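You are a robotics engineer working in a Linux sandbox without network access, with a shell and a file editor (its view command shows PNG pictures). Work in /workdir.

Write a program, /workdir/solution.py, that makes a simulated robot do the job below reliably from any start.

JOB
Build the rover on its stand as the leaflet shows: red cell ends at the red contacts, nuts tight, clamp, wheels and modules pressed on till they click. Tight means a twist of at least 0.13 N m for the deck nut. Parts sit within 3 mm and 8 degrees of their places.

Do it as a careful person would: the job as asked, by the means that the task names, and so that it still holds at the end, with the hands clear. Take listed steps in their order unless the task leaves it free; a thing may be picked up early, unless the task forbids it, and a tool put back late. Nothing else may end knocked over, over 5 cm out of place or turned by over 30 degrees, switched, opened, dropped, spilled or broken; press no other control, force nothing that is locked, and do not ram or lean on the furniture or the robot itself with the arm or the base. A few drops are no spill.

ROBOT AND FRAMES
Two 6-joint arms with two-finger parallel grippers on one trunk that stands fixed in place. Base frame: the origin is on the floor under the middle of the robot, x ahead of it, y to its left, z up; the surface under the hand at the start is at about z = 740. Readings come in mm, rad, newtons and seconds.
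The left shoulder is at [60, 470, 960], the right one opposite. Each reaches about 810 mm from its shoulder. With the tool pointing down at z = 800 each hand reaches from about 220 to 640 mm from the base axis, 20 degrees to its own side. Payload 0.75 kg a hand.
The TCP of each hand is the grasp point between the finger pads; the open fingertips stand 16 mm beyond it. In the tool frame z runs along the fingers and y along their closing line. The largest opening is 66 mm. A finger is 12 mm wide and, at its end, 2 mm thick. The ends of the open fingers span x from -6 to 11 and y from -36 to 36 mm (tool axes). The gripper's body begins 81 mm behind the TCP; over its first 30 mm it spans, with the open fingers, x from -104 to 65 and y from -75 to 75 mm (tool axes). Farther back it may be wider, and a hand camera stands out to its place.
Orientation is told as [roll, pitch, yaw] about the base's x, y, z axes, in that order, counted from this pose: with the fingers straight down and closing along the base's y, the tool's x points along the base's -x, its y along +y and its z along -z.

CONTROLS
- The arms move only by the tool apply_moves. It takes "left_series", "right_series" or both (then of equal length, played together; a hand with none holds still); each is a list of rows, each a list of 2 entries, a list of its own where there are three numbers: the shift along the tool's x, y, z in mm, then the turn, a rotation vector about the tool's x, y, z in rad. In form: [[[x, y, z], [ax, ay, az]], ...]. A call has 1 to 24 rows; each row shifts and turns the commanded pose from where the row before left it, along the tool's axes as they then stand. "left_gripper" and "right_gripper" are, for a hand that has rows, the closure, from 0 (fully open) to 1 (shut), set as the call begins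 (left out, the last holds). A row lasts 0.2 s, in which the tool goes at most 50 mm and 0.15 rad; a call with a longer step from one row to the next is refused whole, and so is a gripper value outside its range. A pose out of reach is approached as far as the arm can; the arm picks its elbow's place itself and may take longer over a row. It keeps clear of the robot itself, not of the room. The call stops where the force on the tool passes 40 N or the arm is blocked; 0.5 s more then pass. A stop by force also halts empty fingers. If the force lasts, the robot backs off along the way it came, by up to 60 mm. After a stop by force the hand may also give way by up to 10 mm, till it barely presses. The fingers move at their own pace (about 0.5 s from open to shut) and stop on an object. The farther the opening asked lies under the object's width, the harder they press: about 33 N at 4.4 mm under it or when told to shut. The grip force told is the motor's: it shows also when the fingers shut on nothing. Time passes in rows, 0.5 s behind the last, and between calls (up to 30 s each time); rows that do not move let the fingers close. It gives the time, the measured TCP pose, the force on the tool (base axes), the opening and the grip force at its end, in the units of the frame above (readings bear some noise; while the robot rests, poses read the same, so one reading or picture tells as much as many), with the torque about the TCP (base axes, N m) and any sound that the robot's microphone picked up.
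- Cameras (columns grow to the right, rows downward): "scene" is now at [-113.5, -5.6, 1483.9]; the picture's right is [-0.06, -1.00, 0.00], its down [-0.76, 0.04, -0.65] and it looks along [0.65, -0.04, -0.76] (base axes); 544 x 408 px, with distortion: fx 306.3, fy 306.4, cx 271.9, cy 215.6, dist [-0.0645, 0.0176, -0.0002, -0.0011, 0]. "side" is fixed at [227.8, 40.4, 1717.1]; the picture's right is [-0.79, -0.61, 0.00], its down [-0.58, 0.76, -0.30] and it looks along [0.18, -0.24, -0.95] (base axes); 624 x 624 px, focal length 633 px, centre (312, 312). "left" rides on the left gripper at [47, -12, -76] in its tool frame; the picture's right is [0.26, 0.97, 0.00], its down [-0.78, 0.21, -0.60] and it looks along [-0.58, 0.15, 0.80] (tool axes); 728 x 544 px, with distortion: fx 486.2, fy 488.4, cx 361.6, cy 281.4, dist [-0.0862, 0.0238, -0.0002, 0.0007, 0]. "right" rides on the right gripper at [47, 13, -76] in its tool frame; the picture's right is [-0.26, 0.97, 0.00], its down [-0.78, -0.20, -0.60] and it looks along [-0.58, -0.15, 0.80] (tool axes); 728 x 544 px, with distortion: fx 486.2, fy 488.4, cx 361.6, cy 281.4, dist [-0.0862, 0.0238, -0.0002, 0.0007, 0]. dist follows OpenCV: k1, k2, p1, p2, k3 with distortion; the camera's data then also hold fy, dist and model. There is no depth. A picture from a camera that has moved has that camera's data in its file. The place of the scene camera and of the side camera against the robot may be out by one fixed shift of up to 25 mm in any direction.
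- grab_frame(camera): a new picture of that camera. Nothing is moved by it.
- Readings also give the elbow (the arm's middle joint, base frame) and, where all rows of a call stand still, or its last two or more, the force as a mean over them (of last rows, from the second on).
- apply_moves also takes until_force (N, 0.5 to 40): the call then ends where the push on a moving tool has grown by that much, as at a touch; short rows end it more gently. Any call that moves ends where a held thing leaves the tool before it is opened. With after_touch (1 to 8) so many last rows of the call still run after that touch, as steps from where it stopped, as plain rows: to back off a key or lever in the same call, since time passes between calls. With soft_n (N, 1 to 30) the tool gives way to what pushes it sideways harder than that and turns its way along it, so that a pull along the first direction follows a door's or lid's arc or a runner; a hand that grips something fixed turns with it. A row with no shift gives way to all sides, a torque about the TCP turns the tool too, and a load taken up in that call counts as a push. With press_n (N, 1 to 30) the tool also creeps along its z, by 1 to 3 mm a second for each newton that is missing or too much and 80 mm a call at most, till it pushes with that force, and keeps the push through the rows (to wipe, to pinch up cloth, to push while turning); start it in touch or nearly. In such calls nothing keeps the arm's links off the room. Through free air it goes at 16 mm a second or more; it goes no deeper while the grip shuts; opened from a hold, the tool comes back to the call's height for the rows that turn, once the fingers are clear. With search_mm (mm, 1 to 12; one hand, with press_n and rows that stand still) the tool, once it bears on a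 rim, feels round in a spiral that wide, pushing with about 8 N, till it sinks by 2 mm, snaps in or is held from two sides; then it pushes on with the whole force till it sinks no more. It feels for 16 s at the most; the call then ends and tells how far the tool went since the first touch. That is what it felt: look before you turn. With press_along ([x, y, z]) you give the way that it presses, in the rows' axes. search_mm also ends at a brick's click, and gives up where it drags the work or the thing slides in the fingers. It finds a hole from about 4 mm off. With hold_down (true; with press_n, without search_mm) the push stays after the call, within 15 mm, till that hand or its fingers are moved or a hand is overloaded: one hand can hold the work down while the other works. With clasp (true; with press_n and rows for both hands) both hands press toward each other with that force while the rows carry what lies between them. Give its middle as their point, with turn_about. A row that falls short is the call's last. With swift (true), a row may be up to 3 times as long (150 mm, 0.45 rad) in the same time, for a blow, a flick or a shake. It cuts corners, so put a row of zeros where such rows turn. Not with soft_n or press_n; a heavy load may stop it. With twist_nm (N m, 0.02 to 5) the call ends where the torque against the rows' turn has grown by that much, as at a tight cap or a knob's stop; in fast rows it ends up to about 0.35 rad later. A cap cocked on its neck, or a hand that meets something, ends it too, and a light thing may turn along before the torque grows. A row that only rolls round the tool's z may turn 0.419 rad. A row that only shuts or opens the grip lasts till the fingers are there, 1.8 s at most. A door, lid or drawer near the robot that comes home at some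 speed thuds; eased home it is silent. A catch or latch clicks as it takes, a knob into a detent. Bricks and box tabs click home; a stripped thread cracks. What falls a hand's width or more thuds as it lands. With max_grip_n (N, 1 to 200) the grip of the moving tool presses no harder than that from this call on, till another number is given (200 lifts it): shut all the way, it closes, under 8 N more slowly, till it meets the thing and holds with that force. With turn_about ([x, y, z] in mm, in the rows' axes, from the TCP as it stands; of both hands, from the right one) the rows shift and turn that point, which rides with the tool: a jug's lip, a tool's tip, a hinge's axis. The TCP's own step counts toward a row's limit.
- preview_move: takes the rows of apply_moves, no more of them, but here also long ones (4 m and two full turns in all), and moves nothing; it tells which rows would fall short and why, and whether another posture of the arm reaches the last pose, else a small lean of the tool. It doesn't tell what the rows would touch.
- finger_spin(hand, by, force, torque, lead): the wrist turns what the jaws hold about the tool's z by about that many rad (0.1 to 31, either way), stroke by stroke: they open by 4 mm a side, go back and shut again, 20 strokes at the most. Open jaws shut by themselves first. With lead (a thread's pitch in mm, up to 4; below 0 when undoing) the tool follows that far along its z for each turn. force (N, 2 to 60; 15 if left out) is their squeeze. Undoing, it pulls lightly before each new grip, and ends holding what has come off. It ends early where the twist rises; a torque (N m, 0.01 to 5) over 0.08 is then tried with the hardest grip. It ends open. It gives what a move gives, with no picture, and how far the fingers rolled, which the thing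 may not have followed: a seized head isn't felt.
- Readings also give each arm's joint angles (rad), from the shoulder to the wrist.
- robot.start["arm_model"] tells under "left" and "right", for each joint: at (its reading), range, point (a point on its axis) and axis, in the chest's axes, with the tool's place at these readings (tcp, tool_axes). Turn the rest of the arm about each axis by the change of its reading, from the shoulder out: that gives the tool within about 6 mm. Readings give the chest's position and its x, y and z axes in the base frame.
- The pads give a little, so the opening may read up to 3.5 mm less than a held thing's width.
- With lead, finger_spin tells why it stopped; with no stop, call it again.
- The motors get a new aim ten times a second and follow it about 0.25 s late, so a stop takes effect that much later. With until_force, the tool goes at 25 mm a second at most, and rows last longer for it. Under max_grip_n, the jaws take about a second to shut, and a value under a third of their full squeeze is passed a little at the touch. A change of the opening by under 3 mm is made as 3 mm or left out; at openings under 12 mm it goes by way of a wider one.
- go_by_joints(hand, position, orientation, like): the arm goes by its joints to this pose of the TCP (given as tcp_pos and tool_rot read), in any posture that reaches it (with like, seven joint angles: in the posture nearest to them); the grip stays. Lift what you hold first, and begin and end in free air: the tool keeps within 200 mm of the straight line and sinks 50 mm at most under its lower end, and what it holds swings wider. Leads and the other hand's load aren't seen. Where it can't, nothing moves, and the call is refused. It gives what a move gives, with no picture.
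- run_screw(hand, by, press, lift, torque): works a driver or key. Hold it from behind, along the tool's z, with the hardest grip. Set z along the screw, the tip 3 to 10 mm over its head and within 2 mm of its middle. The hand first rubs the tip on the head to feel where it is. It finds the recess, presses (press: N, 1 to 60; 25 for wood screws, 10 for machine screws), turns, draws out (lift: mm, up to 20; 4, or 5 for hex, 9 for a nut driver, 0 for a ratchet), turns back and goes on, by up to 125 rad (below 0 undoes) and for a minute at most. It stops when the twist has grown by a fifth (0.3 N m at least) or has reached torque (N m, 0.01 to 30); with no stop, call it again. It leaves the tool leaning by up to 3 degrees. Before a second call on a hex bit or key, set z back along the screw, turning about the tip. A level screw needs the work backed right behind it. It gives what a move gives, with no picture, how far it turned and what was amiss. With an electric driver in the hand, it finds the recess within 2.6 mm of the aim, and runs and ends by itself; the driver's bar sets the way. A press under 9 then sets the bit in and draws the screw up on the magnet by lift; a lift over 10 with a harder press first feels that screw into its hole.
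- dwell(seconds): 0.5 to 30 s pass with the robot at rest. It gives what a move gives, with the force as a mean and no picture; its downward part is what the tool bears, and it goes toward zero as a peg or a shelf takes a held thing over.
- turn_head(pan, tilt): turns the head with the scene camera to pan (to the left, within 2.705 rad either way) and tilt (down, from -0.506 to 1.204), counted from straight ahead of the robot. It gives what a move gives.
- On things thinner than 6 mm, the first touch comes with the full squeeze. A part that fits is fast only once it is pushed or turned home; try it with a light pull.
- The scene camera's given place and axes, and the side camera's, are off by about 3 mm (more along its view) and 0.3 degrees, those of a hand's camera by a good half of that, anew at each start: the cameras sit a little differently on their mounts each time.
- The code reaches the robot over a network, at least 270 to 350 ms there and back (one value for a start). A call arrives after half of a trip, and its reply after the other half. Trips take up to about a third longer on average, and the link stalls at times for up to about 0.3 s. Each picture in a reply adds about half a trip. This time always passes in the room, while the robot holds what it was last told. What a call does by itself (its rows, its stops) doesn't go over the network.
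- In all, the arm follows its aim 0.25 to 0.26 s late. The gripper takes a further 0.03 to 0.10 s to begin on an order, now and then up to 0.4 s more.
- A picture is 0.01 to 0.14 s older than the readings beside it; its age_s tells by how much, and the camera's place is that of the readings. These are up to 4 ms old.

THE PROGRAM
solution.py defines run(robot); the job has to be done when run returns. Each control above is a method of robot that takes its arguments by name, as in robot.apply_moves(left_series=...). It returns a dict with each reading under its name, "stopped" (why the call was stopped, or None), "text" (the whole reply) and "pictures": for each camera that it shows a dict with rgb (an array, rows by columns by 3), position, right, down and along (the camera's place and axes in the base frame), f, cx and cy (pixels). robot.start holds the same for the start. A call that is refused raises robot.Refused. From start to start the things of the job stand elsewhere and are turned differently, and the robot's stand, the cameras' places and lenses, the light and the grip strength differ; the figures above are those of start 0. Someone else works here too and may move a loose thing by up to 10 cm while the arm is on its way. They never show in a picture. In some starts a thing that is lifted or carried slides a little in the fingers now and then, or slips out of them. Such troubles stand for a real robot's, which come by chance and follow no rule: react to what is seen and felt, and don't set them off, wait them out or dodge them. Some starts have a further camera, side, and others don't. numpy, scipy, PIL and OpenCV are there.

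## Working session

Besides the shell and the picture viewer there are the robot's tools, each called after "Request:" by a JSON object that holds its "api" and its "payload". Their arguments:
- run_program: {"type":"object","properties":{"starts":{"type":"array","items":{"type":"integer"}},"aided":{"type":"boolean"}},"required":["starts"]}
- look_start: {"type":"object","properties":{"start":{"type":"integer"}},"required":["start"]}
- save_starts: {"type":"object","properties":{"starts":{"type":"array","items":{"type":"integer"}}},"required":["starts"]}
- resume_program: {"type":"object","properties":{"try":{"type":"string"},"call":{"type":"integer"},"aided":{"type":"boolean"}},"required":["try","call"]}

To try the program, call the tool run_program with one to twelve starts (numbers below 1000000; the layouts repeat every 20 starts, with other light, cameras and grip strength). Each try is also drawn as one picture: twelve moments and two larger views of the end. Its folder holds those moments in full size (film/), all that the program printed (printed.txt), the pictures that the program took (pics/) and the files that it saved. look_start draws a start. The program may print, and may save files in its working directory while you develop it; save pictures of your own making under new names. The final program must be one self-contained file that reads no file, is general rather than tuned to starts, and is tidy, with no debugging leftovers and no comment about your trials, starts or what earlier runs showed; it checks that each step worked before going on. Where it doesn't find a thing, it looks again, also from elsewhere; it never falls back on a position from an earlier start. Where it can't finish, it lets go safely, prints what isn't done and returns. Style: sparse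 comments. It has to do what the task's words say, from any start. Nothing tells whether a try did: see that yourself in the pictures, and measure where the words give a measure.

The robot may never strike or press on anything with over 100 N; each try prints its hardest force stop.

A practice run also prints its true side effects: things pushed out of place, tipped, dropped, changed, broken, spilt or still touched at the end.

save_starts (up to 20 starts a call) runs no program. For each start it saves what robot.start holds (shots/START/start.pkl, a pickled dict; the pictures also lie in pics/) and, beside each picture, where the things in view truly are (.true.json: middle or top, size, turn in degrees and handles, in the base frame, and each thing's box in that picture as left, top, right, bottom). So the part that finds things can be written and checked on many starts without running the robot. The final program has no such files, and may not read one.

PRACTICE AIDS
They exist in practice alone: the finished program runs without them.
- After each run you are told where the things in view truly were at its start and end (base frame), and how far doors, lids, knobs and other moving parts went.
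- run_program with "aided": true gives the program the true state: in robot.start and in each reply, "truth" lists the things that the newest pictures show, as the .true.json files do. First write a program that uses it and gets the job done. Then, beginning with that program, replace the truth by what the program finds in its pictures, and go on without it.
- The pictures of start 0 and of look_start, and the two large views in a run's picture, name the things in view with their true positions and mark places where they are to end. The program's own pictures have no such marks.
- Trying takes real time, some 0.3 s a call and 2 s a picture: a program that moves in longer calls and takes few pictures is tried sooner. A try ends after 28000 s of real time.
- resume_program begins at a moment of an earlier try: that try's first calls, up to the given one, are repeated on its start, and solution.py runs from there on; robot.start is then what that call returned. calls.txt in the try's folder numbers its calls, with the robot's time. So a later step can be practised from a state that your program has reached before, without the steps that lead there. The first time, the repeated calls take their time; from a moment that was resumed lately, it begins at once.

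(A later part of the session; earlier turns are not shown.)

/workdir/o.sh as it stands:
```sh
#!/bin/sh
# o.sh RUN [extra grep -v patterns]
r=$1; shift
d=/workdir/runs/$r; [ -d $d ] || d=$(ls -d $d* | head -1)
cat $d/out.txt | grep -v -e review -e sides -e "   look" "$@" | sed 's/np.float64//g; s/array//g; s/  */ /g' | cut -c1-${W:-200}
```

```bash
cd /workdir && W=190 ./o.sh 029_start10 -e " to " -e " load" | awk '$1>=95' | head -110; W=190 ./o.sh 029_start18 -e " to " -e " load" -e " haul "| awk '$1>=70' | head -70
```

```text
 99 at grasp [ 0.27 0.06 -0.15 -0. 0.01 0. ] [-4.7 3.2 1.1]
100 width 3.6 4.7
101 haul [-2.5 0.02] [-0.29 -0.01 0.13] [-0. 0. 0.] [ 0. 0.7 -0.6] 3.6 [-7.07 4.66 -8.75 8.67 11.38 -8.65] [0.28 0.37 0.27 0.14 0.04 0.04]
102 haul [-5. -0.19] [-1.01 0.14 0.17] [-0. -0.01 -0. ] [ 4.1 -3.1 -1.5] 3.6 [-10.2 0.7 -6.05 -0.93 19.54 0.29] [ 0.43 -0.19 -1.32 -0.1 -1.12 -0.02]
103 haul [-7.5 -1.93] [-0.54 1.35 0.94] [-0.01 -0.01 -0.01] [ 7. -3.5 -4.7] 3.6 [-18.73 -0.92 -0.97 -1.04 20.28 -5.21] [ 1.46 1.35 -1. 0.45 -1.49 0.02]
104 haul [-10. -2.51] [-0.72 1.37 0.5 ] [-0. -0. -0.01] [12.2 -6.3 -3. ] 3.6 [-24.39 1.73 5.01 -6.46 25.41 1.95] [ 2.41 -0.71 -3.44 0.38 -2.76 0.03]
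105 haul [-12.5 -3.05] [-0.84 1.37 0.74] [-0. 0. -0.01] [13.7 -6.8 -4.4] 3.6 [-32.43 3.25 0.2 -6.62 35.36 -1.15] [ 2.82 -0.06 -3.38 0.56 -2.94 0.03]
106 haul [-15. -3.73] [-1.14 1.46 1.75] [-0.01 0. -0.02] [15.3 -6.9 -5.5] 3.6 [-38.55 3.97 6.32 -8.03 33.19 2.62] [ 3.56 0.22 -3.58 0.58 -3.36 -0.07]
107 haul [-17.5 -4.18] [-1.26 1.37 1.66] [-0.01 0.01 -0.02] [ 18.3 -10.2 -0.1] 3.6 [-43.59 1.69 24.38 -10.99 27.62 7.58] [ 3.38 -3.67 -6.64 0.3 -4.35 -0.01]
108 haul [-20. -5.45] [-1.68 1.88 1.75] [-0.01 0.01 -0.03] [19.1 -8.7 0.5] 3.6 [-50.51 7.63 18.78 -6.73 37.15 4.65] [ 4.37 -4.13 -6.91 0.42 -4.52 -0.02]
109 haul [-22.5 -6.11] [-1.78 1.82 1.89] [-0.01 0.01 -0.03] [18.4 -7.2 0.4] 3.6 [-57.77 14.53 12.16 -11.32 43.06 4.52] [ 4.7 -3.77 -6.36 0.6 -4.22 -0.01]
110 haul [-24.91 -7.49] [-2.88 2.28 2.41] [-0.02 0.01 -0.03] [19.7 -7.1 -0.1] 3.6 [-64.97 13.46 13.36 -10.55 43.42 1.83] [ 5.3 -3.63 -6.5 0.75 -4.43 -0.03]
111 haul [-27.41 -8.65] [-3.7 2.46 2.77] [-0.02 0.01 -0.03] [23.4 -8.2 -2.2] 3.6 [-73.3 9.03 15.35 -10.95 46.53 -2. ] [ 6.38 -3.18 -7.12 0.97 -5.27 0.01]
112 haul [-29.87 -10.12] [-4.74 2.8 2.98] [-0.03 0.01 -0.04] [ 26.3 -11.5 -3. ] 3.6 [-80.71 9.93 14.71 -14.8 48.69 -1.81] [ 6.11 -3.27 -8.07 0.86 -5.87 0.04]
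113 haul [-30.79 -11.91] [-7.32 3.28 2.68] [-0.03 0.01 -0.04] [ 25.2 -10.6 -1.7] 3.7 [-86.36 8.67 28.28 -16.96 38.99 3.27] [ 6.12 -3.84 -8.12 0.86 -5.73 0.01]
114 haul [-33.29 -13.36] [-8. 3.38 2.76] [-0.04 0.01 -0.05] [21.7 -6.7 -2.4] 3.7 [-94.66 11.03 15.9 -16.39 44.22 -1.97] [ 6.37 -2.61 -6.32 1.1 -4.81 -0.04]
115 haul [-34.63 -14.93] [-10.15 3.54 3.47] [-0.05 0.01 -0.05] [21. -4.8 -3.3] 3.8 [-101.44 9.51 20.16 -19.87 36.99 -2.79] [ 6.84 -1.74 -5.45 1.38 -4.47 -0.01]
116 haul [-37.13 -15.85] [-10.55 3.19 3.1 ] [-0.04 0.01 -0.05] [27.3 -8.7 -1.3] 3.8 [-105.03 5.29 34.32 -26.23 35. 2.41] [ 7.8 -4.07 -8.33 1.29 -5.88 0.01]
117 haul [-37.08 -17.17] [-14.11 3.22 3.64] [-0.05 0.01 -0.05] [22.7 -5.5 -2. ] 3.8 [-111.24 11.15 14.81 -23.86 44.81 -2.31] [ 7.3 -2.92 -6.57 1.38 -5.01 0.02]
118 haul [-39.34 -18.23] [-15.35 3.05 3.88] [-0.06 0.01 -0.05] [25.1 -6.2 -3. ] 3.8 [-114.58 4.64 18.62 -25.95 38.12 -4.78] [ 7.93 -2.57 -6.82 1.51 -5.28 0.04]
119 haul [-40.88 -19.48] [-17.31 3.08 3.51] [-0.05 0.02 -0.06] [28.6 -6.2 -1.3] 3.8 [-118.87 9.86 26.71 -26.63 38.12 2.67] [ 9.35 -3.97 -8.22 1.73 -5.89 0.05]
120 haul [-42.85 -20.68] [-18.83 3.06 3.56] [-0.06 0.01 -0.06] [25. -2.9 -2.7] 4.0 [-126.77 10.07 17.82 -24.22 45.16 -4.83] [ 9.33 -2.54 -6.43 1.87 -5.14 0.01]
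121 >> apply_moves stopped in row 3 (left hand): the arm was blocked; the commanded pose is now the measured one []
130 hauled [20.21 -5.02 0. 0. 0. -0.01] [20.03 -5.26 0. 0. 0. -0.01]
198 at grasp [ 0.45 -0.38 -0.29 -0. 0. -0. ] [-4.3 4.6 1.3]
199 width 3.6 4.7
200 haul [-2.5 0.05] [ 0.04 -0.04 -0.09] [-0. -0. -0.] [-0.5 0.9 -0.1] 3.6 [-5.78 8.21 -9.11 5.98 8.98 -7.03] [0.17 0.19 0.32 0.14 0.13 0.02]
201 haul [-5. -0.96] [-0.26 0.7 1.02] [-0. -0.01 -0. ] [ 2.5 0.2 -2.4] 3.6 [-12.24 2.76 -0.79 0.16 8.61 -4. ] [ 1.12 0.89 -0.02 0.25 -0.48 0.02]
202 haul [-7.5 -1.83] [-0.27 1.12 0.08] [-0.01 -0. -0.01] [10.9 -6.3 -0.5] 3.6 [-20.42 -3.93 12.27 2.16 10.25 -8.7 ] [ 1.93 -1.79 -3.9 0.16 -2.4 0.02]
203 haul [-10. -2.82] [-0.22 1.51 1.43] [-0.01 -0. -0.02] [ 8.1 -4.4 -5.6] 3.6 [-27.73 3.5 0.69 0.69 18.13 -2.68] [ 1.63 1.5 -1.4 0.32 -1.76 -0.03]
204 haul [-12.5 -3.25] [-0.15 1.38 2.15] [-0.01 -0. -0.02] [ 8.4 -2.5 -4.8] 3.6 [-33.34 4.01 6.32 -4.23 17.2 -0.56] [ 2.55 1.19 -1.34 0.51 -1.7 -0.05]
205 haul [-15. -4.11] [-0.28 1.6 0.92] [-0.01 0.01 -0.02] [15.4 -7.7 0.1] 3.6 [-39.88 0.4 20. -0.14 19.03 -4.74] [ 3.27 -3.04 -5.69 0.33 -3.52 0. ]
206 haul [-17.5 -4.74] [-0.27 1.6 1.01] [-0.01 0.01 -0.02] [13.9 -6. -0.9] 3.6 [-46.94 7.79 7.11 -0.15 31.87 -8.84] [ 3.34 -2.19 -4.74 0.48 -3.16 0.03]
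207 haul [-20. -5.79] [-1.06 1.89 2.4 ] [-0.02 0. -0.03] [15.8 -6.6 0. ] 3.6 [-52.36 7.19 13.69 -5.87 27.06 -1.54] [ 3.96 -3.07 -5.68 0.36 -3.66 -0.06]
208 haul [-22.5 -6.65] [-1.16 1.96 1.94] [-0.02 0.01 -0.03] [ 22.3 -10.8 -0.5] 3.6 [-59.65 2.4 25.11 -5.23 31.88 -4.75] [ 4.82 -4.04 -8.02 0.43 -5.06 0.03]
209 haul [-25. -7.38] [-1.13 1.92 1.97] [-0.02 0.01 -0.03] [20.2 -8.1 0. ] 3.6 [-65.78 14.55 11.67 -7.65 42.02 -5.05] [ 5.11 -3.79 -7.11 0.6 -4.53 -0. ]
210 haul [-26.49 -9.07] [-3.14 2.58 2.71] [-0.03 0.01 -0.03] [19.2 -5.6 -0.1] 3.7 [-72.89 10.42 18.02 -5.72 34.59 -7.55] [ 5.84 -3.54 -6.51 0.74 -4.39 -0.07]
211 haul [-28.99 -10.15] [-3.35 2.62 2.58] [-0.03 0.01 -0.04] [26.6 -9.5 -2.1] 3.6 [-77.62 4.63 30.8 -14.2 34.19 -1.96] [ 7.17 -3.72 -8.54 0.98 -5.85 0.03]
212 haul [-30.59 -11.95] [-5.25 3.16 2.48] [-0.03 0.01 -0.04] [22.9 -8.8 -2.5] 3.7 [-84.73 8.82 28.76 -11.51 36.52 -3. ] [ 6.04 -2.97 -7.39 0.77 -5.2 -0.03]
213 haul [-32.41 -13.04] [-6.94 3.03 2.85] [-0.04 0.01 -0.04] [21.1 -4.6 -2.2] 3.7 [-93.26 11.58 17.25 -7.69 39.04 -10.32] [ 6.95 -2.47 -6.14 1.26 -4.57 0.03]
214 haul [-34.91 -14.18] [-7.2 2.98 2.97] [-0.04 0.01 -0.04] [24.2 -8.6 -2.8] 3.7 [-98.47 10.3 17.68 -10.88 42.79 -12.28] [ 6.57 -2.81 -7.44 1.01 -5.26 0.03]
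215 haul [-37.04 -15.24] [-8.56 2.89 3.19] [-0.05 0.01 -0.05] [24.6 -7.7 -2.6] 3.8 [-104.51 10.28 17.54 -11.88 44.87 -11.54] [ 7.15 -2.93 -7.49 1.16 -5.37 0.02]
216 haul [-37.84 -16.29] [-11.27 2.81 2.78] [-0.05 0.02 -0.06] [ 28. -10. -1.] 3.8 [-109.22 9.18 29.21 -9.06 40.88 -7.39] [ 7.64 -4.5 -9.34 1.02 -6.17 0.04]
217 haul [-38.39 -18.08] [-14.21 3.29 3.09] [-0.06 0.02 -0.06] [23.4 -6.8 -2. ] 4.0 [-115.57 12.73 15.61 -4.96 41.12 -16.86] [ 7.08 -3.1 -7.3 1.09 -5.19 0.03]
218 haul [-40.89 -19.05] [-15.05 3.04 3.29] [-0.06 0.01 -0.06] [24.5 -5.8 -2.9] 4.0 [-120.09 4.4 20.12 -11.64 38.77 -10.71] [ 7.97 -2.69 -7.14 1.28 -5.32 -0.01]
219 haul [-43.39 -19.96] [-15.71 2.82 3.84] [-0.06 0.01 -0.06] [25.9 -4.8 -2.3] 4.0 [-124.45 7.38 21.59 -17.44 39.26 -6.92] [ 8.87 -2.91 -7.28 1.52 -5.31 -0.01]
220 haul [-44.3 -21.81] [-18.3 3.34 3.16] [-0.06 0.02 -0.07] [27.3 -7.5 0.1] 4.0 [-128.28 9.81 31.56 -21.18 37.88 0.29] [ 8.39 -4.72 -8.99 1.23 -5.88 0.01]
221 >> apply_moves stopped in row 3 (left hand): the arm was blocked; the commanded pose is now the measured one []
230 hauled [ 38.09 -10.33 0. 0. 0. -0.02] [ 37.92 -10.66 0. 0. 0. -0.02]
297 at grasp [-0.25 0.07 0.03 -0.01 -0. -0. ] [-0.8 1.2 1.1]
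298 width 3.6 4.7
299 haul [-2.5 -0.32] [-0.06 0.23 0.71] [-0. -0. -0.01] [ 1.1 0.5 -2. ] 3.6 [-7.63 3.53 -3.13 7.17 -0.6 -8.21] [ 0.65 0.95 0.37 0.14 -0.12 -0.01]
300 haul [-5. -0.65] [0.04 0.4 0.93] [-0. -0. -0.01] [ 4.1 -1.7 -2.3] 3.6 [-12.55 -0.89 -1.85 5.33 9.65 -9.53] [ 0.99 0.46 -0.84 0.24 -0.87 0.06]
301 haul [-7.5 -1.21] [0.28 0.69 1.41] [-0.01 -0. -0.01] [ 6.6 -3. -3. ] 3.6 [-19.09 1.46 -0.98 4.33 14.1 -10.62] [ 1.54 0.44 -1.52 0.33 -1.36 0.03]
302 haul [-10. -2.21] [0.36 1.2 1.84] [-0.01 -0. -0.02] [ 9.6 -4.2 -4. ] 3.6 [-24.97 -1.94 2.73 0.3 19.11 -2.46] [ 2.37 0.36 -2.38 0.35 -2.07 -0.04]
303 haul [-12.5 -2.73] [0.39 1.23 2.6 ] [-0.01 -0.01 -0.02] [ 9.4 -4.2 -4.6] 3.6 [-31.18 3.05 8.05 -5.49 12.93 3.26] [ 2.25 0.75 -2.12 0.43 -1.99 0.01]
304 haul [-15. -3.34] [-0.03 1.32 1.26] [-0.01 0. -0.03] [15.9 -8.2 -3. ] 3.6 [-36.84 1.31 19.84 -3.23 18.72 4.25] [ 3.4 -1.49 -5.28 0.44 -3.64 0.01]
305 haul [-17.5 -3.91] [-0.18 1.35 2.53] [-0.01 0.01 -0.03] [13.6 -5.9 -5.1] 3.6 [-45.81 6.15 12. 3.53 24.56 -5.55] [ 3.39 0.15 -3.59 0.56 -3.04 -0.02]
306 haul [-20. -4.31] [-0.17 1.25 2.56] [-0.01 0.01 -0.03] [ 18.9 -10.2 -3.3] 3.6 [-51.27 0.54 31.09 0.54 21.54 -2.17] [ 3.89 -1.99 -6.47 0.25 -4.37 -0.06]
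307 haul [-22.5 -5.19] [-0.56 1.52 2.3 ] [-0.01 0.01 -0.04] [ 22.6 -12.5 -2.3] 3.6 [-56.17 4.89 27.43 -1.02 33.58 0.3 ] [ 4.5 -3.38 -8.38 0.26 -5.35 -0. ]
308 haul [-24.84 -6.66] [-1.71 2.13 2.25] [-0.02 0.01 -0.04] [ 24.8 -12.2 -2.4] 3.6 [-63.3 6.39 31.54 -1.58 31.62 -0.06] [ 5.49 -3.48 -8.77 0.46 -5.63 -0.01]
309 haul [-27.34 -7.99] [-2.57 2.48 1.77] [-0.02 0.01 -0.04] [ 25.6 -11.6 -2.1] 3.6 [-70.64 7.2 29.7 -2.3 37.51 -2.93] [ 6.12 -3.79 -9.05 0.53 -5.85 -0.04]
310 haul [-29.27 -9.63] [-4.14 2.94 2.05] [-0.03 0.01 -0.05] [20.4 -5.8 -2.6] 3.7 [-79.15 17.16 17.28 0.63 37.81 -7.02] [ 6.22 -2.26 -6.28 0.92 -4.47 -0. ]
311 haul [-31.77 -11.03] [-4.65 3.1 2.38] [-0.03 0.01 -0.05] [23.1 -7.3 -3.4] 3.7 [-87.18 9.67 22.09 -2.72 39.63 -10.34] [ 6.77 -2.32 -7.08 0.95 -5.06 -0.02]
312 haul [-32.87 -13.18] [-7.04 3.75 2.67] [-0.04 0.01 -0.06] [21.5 -5.5 -1.8] 3.8 [-93.5 8.47 21.55 -6.24 33.99 -3.98] [ 6.77 -2.87 -6.81 1.06 -4.76 0.04]
313 haul [-35.37 -14.66] [-7.54 3.73 3.49] [-0.04 0. -0.06] [20.5 -4.2 -2.7] 3.8 [-100.02 7.12 19.77 -10.49 30.88 -3.79] [ 6.89 -2.05 -5.93 1.23 -4.42 0. ]
314 haul [-37.28 -15.83] [-9.14 3.51 3.37] [-0.04 0.01 -0.06] [26.8 -8.7 -2.1] 3.8 [-104.68 5.72 35.45 -14.42 26.57 3.3 ] [ 7.7 -3.48 -8.61 1.14 -5.77 0.02]
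315 haul [-37.67 -17.95] [-12.24 4.02 3.07] [-0.04 0.01 -0.07] [24.9 -7.7 0. ] 3.8 [-109.31 8.54 30.36 -14.17 33.41 0.89] [ 7.37 -4.64 -8.9 0.97 -5.75 0.05]
316 haul [-39.28 -19.47] [-14.14 3.95 3.17] [-0.05 0.01 -0.07] [26.3 -7. -2.5] 3.8 [-115.29 6.13 33.64 -14.36 27.62 -2.73] [ 8.2 -3.04 -8.04 1.24 -5.54 -0.02]
317 haul [-40.33 -20.98] [-16.58 3.9 3.03] [-0.05 0.02 -0.07] [27.6 -5.3 -2.1] 3.8 [-119.88 6.61 29.42 -14.45 35.42 -4.78] [ 9.38 -3.35 -8.24 1.53 -5.77 0.01]
318 haul [-42.51 -22.66] [-17.9 3.99 2.8 ] [-0.04 0.02 -0.07] [27.8 -6.2 -1.5] 3.8 [-126.22 7.07 32.1 -13.68 33.38 -4.61] [ 9.09 -3.69 -8.59 1.4 -5.78 0.04]
319 >> apply_moves stopped in row 3 (left hand): the arm was blocked; the commanded pose is now the measured one []
328 hauled [ 58.86 -16.45 0. 0. 0. -0.03] [ 58.54 -17.01 0. 0. 0. -0.03]
373 at grasp [-0.09 -0.16 -0. -0. -0.01 0. ] [ 1.9 -0.9 1.5]
374 width 3.6 4.7
375 haul [-2.5 -0.04] [-0.19 0.03 -0.37] [ 0. 0. -0.] [ 4.3 -2.4 5. ] 3.6 [-6.38 9.03 7.98 4.88 5.26 -6.88] [ 0.85 -3.55 -3.24 -0.15 -1.19 0.02]
376 haul [-5. -0.11] [-0.13 0.07 -0.29] [ 0. -0. -0.] [ 4.2 -1.9 3.6] 3.6 [-11.41 11.25 1.8 2.92 18.85 -7.08] [ 0.99 -2.88 -2.84 -0.09 -1.21 0.03]
377 haul [-7.5 -1.75] [0.06 1.23 0.24] [-0. -0. -0.01] [ 7. -3.2 -2.5] 3.6 [-19.61 12.24 -3.18 2.17 25.62 -11.6 ] [ 1.7 -0.16 -2.14 0.24 -1.65 0.02]
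378 haul [-10. -2.23] [0.03 1.22 0.57] [-0. -0.01 -0.01] [ 8.9 -4.2 -1.5] 3.6 [-26.5 9.74 0.84 -3.77 27.05 -7.37] [ 2.09 -1.01 -3.14 0.19 -2.06 0.01]
379 haul [-12.5 -2.66] [-0.14 1.18 1. ] [-0.01 -0.01 -0.02] [13. -6. -2.7] 3.6 [-31.88 7.56 5.26 -5.86 29.9 -2.48] [ 3.12 -1.14 -4.34 0.41 -2.96 0.03]
380 haul [-15. -3.02] [-0.31 1.1 1.74] [-0.01 -0. -0.02] [15.4 -9.2 -5.8] 3.6 [-39.06 5.47 6.58 -0.08 35.7 -7.99] [ 2.99 -0.15 -4.85 0.37 -3.6 -0.01]
381 haul [-17.5 -3.61] [-0.18 1.2 2.74] [-0.01 -0. -0.03] [16.6 -8.8 -4.7] 3.6 [-44.62 5.5 10.01 -2.13 39.12 -3.99] [ 3.58 -0.9 -5.45 0.36 -3.85 0.01]
382 haul [-20. -4.05] [-0.33 1.18 2.51] [-0.01 0. -0.03] [ 20.6 -11.5 -3.3] 3.6 [-48.83 7.32 27.38 -8.04 34.5 5.43] [ 4.25 -2.48 -7.61 0.29 -4.86 -0.01]
383 haul [-22.5 -5.11] [-0.73 1.6 1.19] [-0.01 0.01 -0.03] [ 20.4 -11. -1.4] 3.6 [-53.61 17.64 27.31 -6.9 38.51 5.91] [ 4.38 -3.51 -8.09 0.19 -4.92 -0.04]
384 haul [-24.42 -6.92] [-2.31 2.44 1.52] [-0.02 0. -0.03] [18.9 -7.4 -0.7] 3.6 [-62.15 22.3 15.63 -3.38 41.1 -2.45] [ 5.09 -3.32 -7.06 0.52 -4.44 -0.01]
385 haul [-26.86 -8.5 ] [-3.37 2.86 1.67] [-0.02 -0. -0.04] [20.4 -7. -1.2] 3.7 [-69.84 12.63 21.56 -7.41 39.4 -2.13] [ 5.87 -3.18 -7.2 0.61 -4.64 -0.06]
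386 haul [-29.36 -9.54] [-3.48 2.79 1.78] [-0.02 -0. -0.04] [20.6 -6.7 -0.9] 3.7 [-76.61 18.2 16.54 -12.74 42.97 -2.79] [ 5.94 -3.22 -7.16 0.75 -4.53 0.02]
387 haul [-31.86 -10.99] [-4.49 3.03 2.1 ] [-0.03 0. -0.04] [ 25.7 -10.1 -1.8] 3.7 [-83.56 7.25 32.23 -10.04 41.03 -7.79] [ 6.79 -3.81 -9.12 0.8 -5.76 0.06]
388 haul [-33.01 -13.15] [-6.83 3.71 2.33] [-0.04 -0. -0.05] [18.9 -3.3 -1.3] 3.8 [-90.26 20.51 16.22 -12.05 39.42 -2.15] [ 6.58 -2.54 -5.91 0.95 -4.1 -0.04]
389 haul [-35.51 -14.92] [-7.22 3.91 2.69] [-0.04 -0.01 -0.06] [23.2 -6.2 -3.1] 3.8 [-99.21 8.51 18.74 -13.13 41.9 -4.17] [ 7.28 -2.42 -7.18 0.99 -5.01 -0.06]
390 haul [-35.94 -17.31] [-10.29 4.5 3.13] [-0.04 0. -0.06] [25.1 -8.3 -0.7] 3.8 [-103.41 12.36 22.45 -13.29 43.53 -2.63] [ 7.18 -4. -8.79 0.86 -5.47 0.05]
391 haul [-38. -18.32] [-11.73 3.93 3.31] [-0.04 -0. -0.07] [22.4 -4.7 -1.3] 3.8 [-110.81 9.41 16.98 -14.41 43.14 -1.94] [ 7.52 -3.11 -7.18 1.02 -4.85 -0.04]
392 haul [-39.32 -19.57] [-13.91 3.71 3.68] [-0.05 -0. -0.06] [24.5 -4.5 -2.9] 3.8 [-115.25 6.99 17.17 -16.06 42.65 -7.8 ] [ 8.44 -2.46 -7.18 1.37 -5.15 -0.01]
393 haul [-41.82 -20.85] [-14.57 3.56 4.01] [-0.05 -0. -0.07] [24.3 -4.1 -3.6] 3.8 [-120.15 4.04 17.44 -17.82 43.43 -8.17] [ 8.49 -1.99 -6.8 1.41 -5.02 -0.02]
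394 haul [-43.15 -22.11] [-16.74 3.45 4.61] [-0.06 -0.01 -0.07] [23.1 -3.5 -3.6] 3.8 [-124.61 5.16 18.22 -22.22 40.59 -5.69] [ 8.27 -1.78 -6.34 1.42 -4.79 -0.05]
395 >> apply_moves stopped in row 2 (left hand): the arm was blocked; the commanded pose is now the measured one []
404 hauled [ 75.67 -22.03 0. 0. 0. -0.04] [ 75.61 -22.17 0. 0. 0. -0.04]
474 at grasp [-0.19 0.24 -0.4 0.01 -0. 0. ] [-2.6 3. 1. ]
475 width 3.6 4.7
476 haul [-2.5 -0.21] [0.05 0.15 0.1 ] [ 0. -0. -0.] [ 0.1 1.2 -1.3] 3.6 [-7.25 1.16 -5.43 4.2 5.12 -7.32] [ 0.48 0.65 0.5 0.13 -0.01 -0. ]
477 haul [-5. -0.4] [0.06 0.25 0.09] [ 0. -0. -0.01] [ 6.6 -3.5 0.7] 3.6 [-11.96 -3.99 12.42 -1.47 3. -2.05] [ 1.39 -1.49 -2.73 0.16 -1.39 0.04]
478 haul [-7.5 -0.59] [-0.01 0.31 0.17] [ 0. -0. -0.01] [ 7.9 -4.2 -2.6] 3.6 [-16.5 -2.37 15.9 -5.15 7.04 -1.39] [ 1.71 -0.24 -2.54 0.22 -1.78 0.04]
479 haul [-10. -1.35] [-0.04 0.76 -0.03] [-0. -0. -0.01] [10.5 -6.7 0.2] 3.6 [-23.02 -1.77 17.67 -1.96 11.51 -4.68] [ 1.95 -2.49 -4.84 -0.01 -2.73 -0. ]
480 haul [-12.5 -3.36] [0.42 1.98 0.25] [-0. -0. -0.01] [ 9.7 -2.6 -1.4] 3.6 [-30.58 4.59 4.04 -4.63 22.29 -4.75] [ 3.06 -1.02 -3.07 0.51 -2.14 0.01]
481 haul [-15. -3.57] [0.18 1.56 0.93] [-0.01 0. -0.02] [ 9.5 -2. 0. ] 3.6 [-38.94 5.32 6.69 -2.36 19.38 -5.24] [ 3.17 -1.67 -3.28 0.55 -2.13 0.04]
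482 haul [-17.5 -4.27] [0.49 1.62 2.35] [-0.01 -0. -0.02] [11.2 -2.9 -2.8] 3.6 [-45.4 6.01 13.08 -4.5 16.29 -4.66] [ 3.57 -0.45 -3.09 0.49 -2.32 -0.06]
483 haul [-20. -4.96] [0.15 1.65 1.79] [-0.01 0. -0.03] [17.5 -8.3 -2. ] 3.6 [-49.52 0.78 28.64 -7.5 18.91 -1.45] [ 4.2 -2.3 -6.38 0.43 -3.97 0. ]
484 haul [-22.5 -5.65] [0.12 1.67 1.87] [-0.01 0. -0.03] [19.1 -9.2 -2.8] 3.6 [-55.73 0.83 33.51 -8.79 21.91 -0.49] [ 4.54 -2.22 -6.84 0.5 -4.36 0.02]
485 haul [-25. -6.56] [-0.01 1.84 1.83] [-0.01 0.01 -0.03] [20.3 -9.8 -3.2] 3.6 [-62.4 2.82 32.23 -5.15 30.19 -2.56] [ 4.87 -2.32 -7.3 0.41 -4.69 -0.05]
486 haul [-27.5 -7.19] [-0.26 1.76 1.92] [-0.01 0.01 -0.04] [ 23.9 -11.4 -3.8] 3.6 [-68.58 3.12 35.64 -6.93 33.47 -2.78] [ 5.67 -2.58 -8.43 0.59 -5.38 0.04]
 70 deck 0.69 [ 22.13 275.43 14.31] [-0. 0. 1.]
 70 motor 0.82 [ 0.88 140.08 10.96] [ 0. 0. -1.]
 70 motor 0.79 [ 0.84 -139.93 10.98] [ 0. -0. 1.]
 70 cell 0.97 [105.14 150.05 9. ] [ 1. 0. -0.]
 70 cell 0.88 [ 65.07 150.2 9.01] [ 1. 0. -0.]
 70 controller 0.84 [-134.23 321.49 9.59] [0.33 0.01 0.94]
 70 driver 0.97 [-101.06 230.41 13.52] [-0. -0. 1.]
 70 wheel 0.63 [ -89.02 -142.11 25.85] [1. 0. 0.]
 70 range sensor 0.79 [ -5.7 -299.38 11.29] [ 1. -0. -0.]
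 70 clamp 1.17 [ 108.07 -132.22 4.94] [0. 0. 1.]
 70 sounder 0.85 [ 149.44 -271.35 2.94] [1. 0.01 0. ]
 70 spacer 1.12 [ 23.01 -190.27 16.97] [-0. -0. 1.]
 70 spacer 1.03 [ -51.95 -313.37 17.05] [-0. -0. 1.]
 70 spacer 0.82 [ -11.92 -214.27 17.01] [ 0. -0. 1.]
 70 spacer 0.68 [ -28.73 -375.96 -1.59] [1. 0. 0.]
 70 nut 0.70 [ -49.04 -210.21 9.04] [ 0.01 -0.05 1. ]
 70 nut 0.67 [ -49.01 -260.35 9.06] [-0.05 -0.02 1. ]
 70 nut 0.64 [ -97.07 -210.22 9.05] [ 0.04 -0.03 1. ]
 70 wheel 0.79 [-89.03 142.17 25.9 ] [ 1. -0. 0.]
 70 nut 0.54 [ -49.1 -260.16 7.96] [ 0. -0. 1.]
 70 missing []
 70 == saved s call 70 real 96 cpu 29
 70 overreach 84
 70 plan controller left True ((1.3123496291535894), 0) 0.0 [ 0.29 -0.49 -0.82] [ 0. -0.5 -0.87] [-89. 184. 13.5] [0. 9.36 6.11]
 82 at grasp [-1.03 -0.23 -1.41 0. -0. -0. ] [-3.1 -0.2 3.8]
 83 width 27.2 28
104 at grasp [ 0.29 0.7 -0.48 0. 0. -0. ] [-4. 4.9 2.5]
105 width 3.5 4.7
125 >> apply_moves stopped in row 3 (left hand): the arm was blocked; the commanded pose is now the measured one []
134 hauled [23.88 -6.04 0. 0. 0. -0.01] [23.7 -6.12 0. 0. 0. -0.01]
207 at grasp [ 0.58 0.05 -0.27 0. 0. -0. ] [-4.7 3.9 1.5]
208 width 3.6 4.7
238 >> apply_moves stopped in row 5 (left hand): the arm was blocked (hand on something outside); the commanded pose is now the measured one []
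238 TROUBLE stopped in row 5 (left hand): the arm was blocked (hand on something outside); the commanded pose is now the measured one
252 at grasp [ 0.2 0.02 -0.43 0. -0.01 0. ] [-2.8 3. 0.7]
253 width 3.6 4.7
274 >> apply_moves stopped in row 3 (left hand): the arm was blocked; the commanded pose is now the measured one []
283 hauled [ 60.91 -16.96 0. 0. 0. -0.03] [ 60.83 -16.68 0. 0. 0. -0.03]
330 at grasp [0.27 1.01 0.15 0. 0. 0. ] [-1. 3. 1.5]
331 width 3.6 4.7
353 >> apply_moves stopped in row 3 (left hand): the arm was blocked; the commanded pose is now the measured one []
362 hauled [ 81.07 -22.27 0. 0. 0. -0.04] [ 81.04 -22.19 0. 0. 0. -0.04]
428 at grasp [ 0.29 0.78 -0.25 -0. -0. 0. ] [-1.8 2.8 1.1]
429 width 3.6 4.7
452 >> apply_moves stopped in row 2 (left hand): the arm was blocked; the commanded pose is now the measured one []
461 hauled [ 98.95 -27.86 0. 0. 0. -0.06] [ 98.47 -27.61 0. 0. 0. -0.06]
491 == saved h call 491 real 580 cpu 120
491 plan motor
491 plan motor
491 plan motor
491 plan motor
491 plan motor
491 plan motor
491 plan motor
491 plan motor
491 plan motor
491 plan motor
491 plan motor
491 plan motor
491 plan motor
491 plan motor
495 TROUBLE the motor was not where it should be
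495 plan motor right True ((2.5112674549777294), 0) 0.0 [ 0.5 0.01 -0.87] [ 0.5 0.01 -0.87] [ 44.14 -40.02 35.1 ] [-22.36 0. 18.84]
506 at grasp [-0.32 0.37 -0.02 -0. -0. -0. ] [-1.8 -2. 0.4]
507 width 18.8 20
529 seated False ((-0.3758434236844721), ([-0.52, -0.04, 0. ])) [-1.2 -0.6 -2.3]
533 inspect (156, (0.54), ([-0.46, -0.21, -0.11, -0.71, -4.16, 7.06])) (156, (0.57), ([ -0.23, -0.21, -0.59, -3.34, -30.75, 5.72]))
533 DONE motor
533 == saved 0 call 533 real 628 cpu 136
533 plan motor left True ((1.4365855638435647), 0) 0.0 [ 0.17 -0. -0.98] [ 0.17 -0. -0.98] [44. 39.5 35.1] [-17.51 0. -19.73]
```

```bash
cd /workdir && cat runs/029_start18/out.txt | awk '$1>=226 && $1<=253' | cut -c1-200; sed -n '232,241p' runs/029_start18/calls.txt
```

```text
226   haul [-37.35 -22.9 ] [-16.32   4.22   4.79] [-0.03  0.03 -0.06] [17.5  2.3  2.8] 3.6 [-118.29   29.6    16.3   -16.19   37.52   -0.91] [ 8.02 -4.01 -5.42  1.2  -3.64  0.07]
227   haul [-37.64 -24.95] [-19.53   4.47   4.72] [-0.04  0.02 -0.06] [26.1 -5.1 -2.8] 3.6 [-123.5     0.32   31.06  -23.68   36.86    7.64] [ 8.59 -2.7  -7.5   1.21 -5.61  0.07]
228   haul [-38.3  -26.95] [-22.37   4.63   4.79] [-0.04  0.02 -0.06] [26.5 -4.2 -2.3] 3.8 [-126.7     1.29   30.59  -29.88   27.96    8.93] [ 9.   -2.74 -7.39  1.33 -5.41  0.08]
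229   haul [-40.8  -28.88] [-21.52   4.69   4.41] [-0.04  0.02 -0.06] [ 4.8 -1.5 -0.8] 3.6 [-134.99   -6.27   38.52  -34.12   26.92    1.07] [ 1.28 -0.44 -1.45  0.2  -1.06  0.1 ]
230   haul [-43.3  -30.78] [-21.78   4.7    3.45] [-0.03  0.02 -0.06] [ 3.7 -1.5  0.7] 3.6 [-139.91    2.26   34.32  -41.04   32.79    5.96] [ 0.84 -1.1  -1.6   0.15 -0.9   0.12]
231   haul [-45.8  -32.61] [-21.86   4.66   3.53] [-0.03  0.03 -0.06] [ 5.4  0.1 -1.6] 3.6 [-148.99    0.37   35.51  -42.23   38.66    4.59] [ 2.22 -0.07 -1.2   0.69 -1.29  0.14]
232   haul [-48.3  -34.73] [-21.89   4.84   3.86] [-0.04  0.03 -0.07] [ 6.3 -1.  -3.8] 3.8 [-156.04   -4.88   38.39  -45.3    38.71    5.52] [ 2.17  0.87 -1.06  0.74 -1.54  0.14]
233   haul [-50.8  -36.53] [-21.83   4.75   4.34] [-0.04  0.03 -0.07] [ 7.6 -0.7 -2.3] 3.8 [-164.32   -5.05   39.9   -50.01   42.83    6.75] [ 2.77 -0.06 -1.75  0.69 -1.73  0.15]
234   haul [-53.3  -38.38] [-21.83   4.71   4.6 ] [-0.04  0.03 -0.08] [10.6 -1.4 -1.7] 3.8 [-171.93   -4.68   42.3   -54.28   46.1     9.15] [ 3.76 -0.87 -2.9   0.77 -2.41  0.12]
238   >> apply_moves stopped in row 5 (left hand): the arm was blocked (hand on something outside); the commanded pose is now the measured one []
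238 TROUBLE stopped in row 5 (left hand): the arm was blocked (hand on something outside); the commanded pose is now the measured one
244     look 509 0.86 490 0.41 [ 0.15 -0.05  0.    0.    0.    5.85]
246     look 496 0.89 430 0.43 [0.15 0.03 0.   0.   0.   6.75]
252 at grasp [ 0.2   0.02 -0.43  0.   -0.01  0.  ] [-2.8  3.   0.7]
253 width 3.6 4.7
232 444.9 s apply_moves
233 446.3 s apply_moves
234 447.8 s apply_moves
235 453.4 s apply_moves
236 455.1 s apply_moves
237 456.7 s apply_moves
238 458.4 s apply_moves
239 460.0 s apply_moves
240 461.9 s apply_moves
241 463.1 s apply_moves
```

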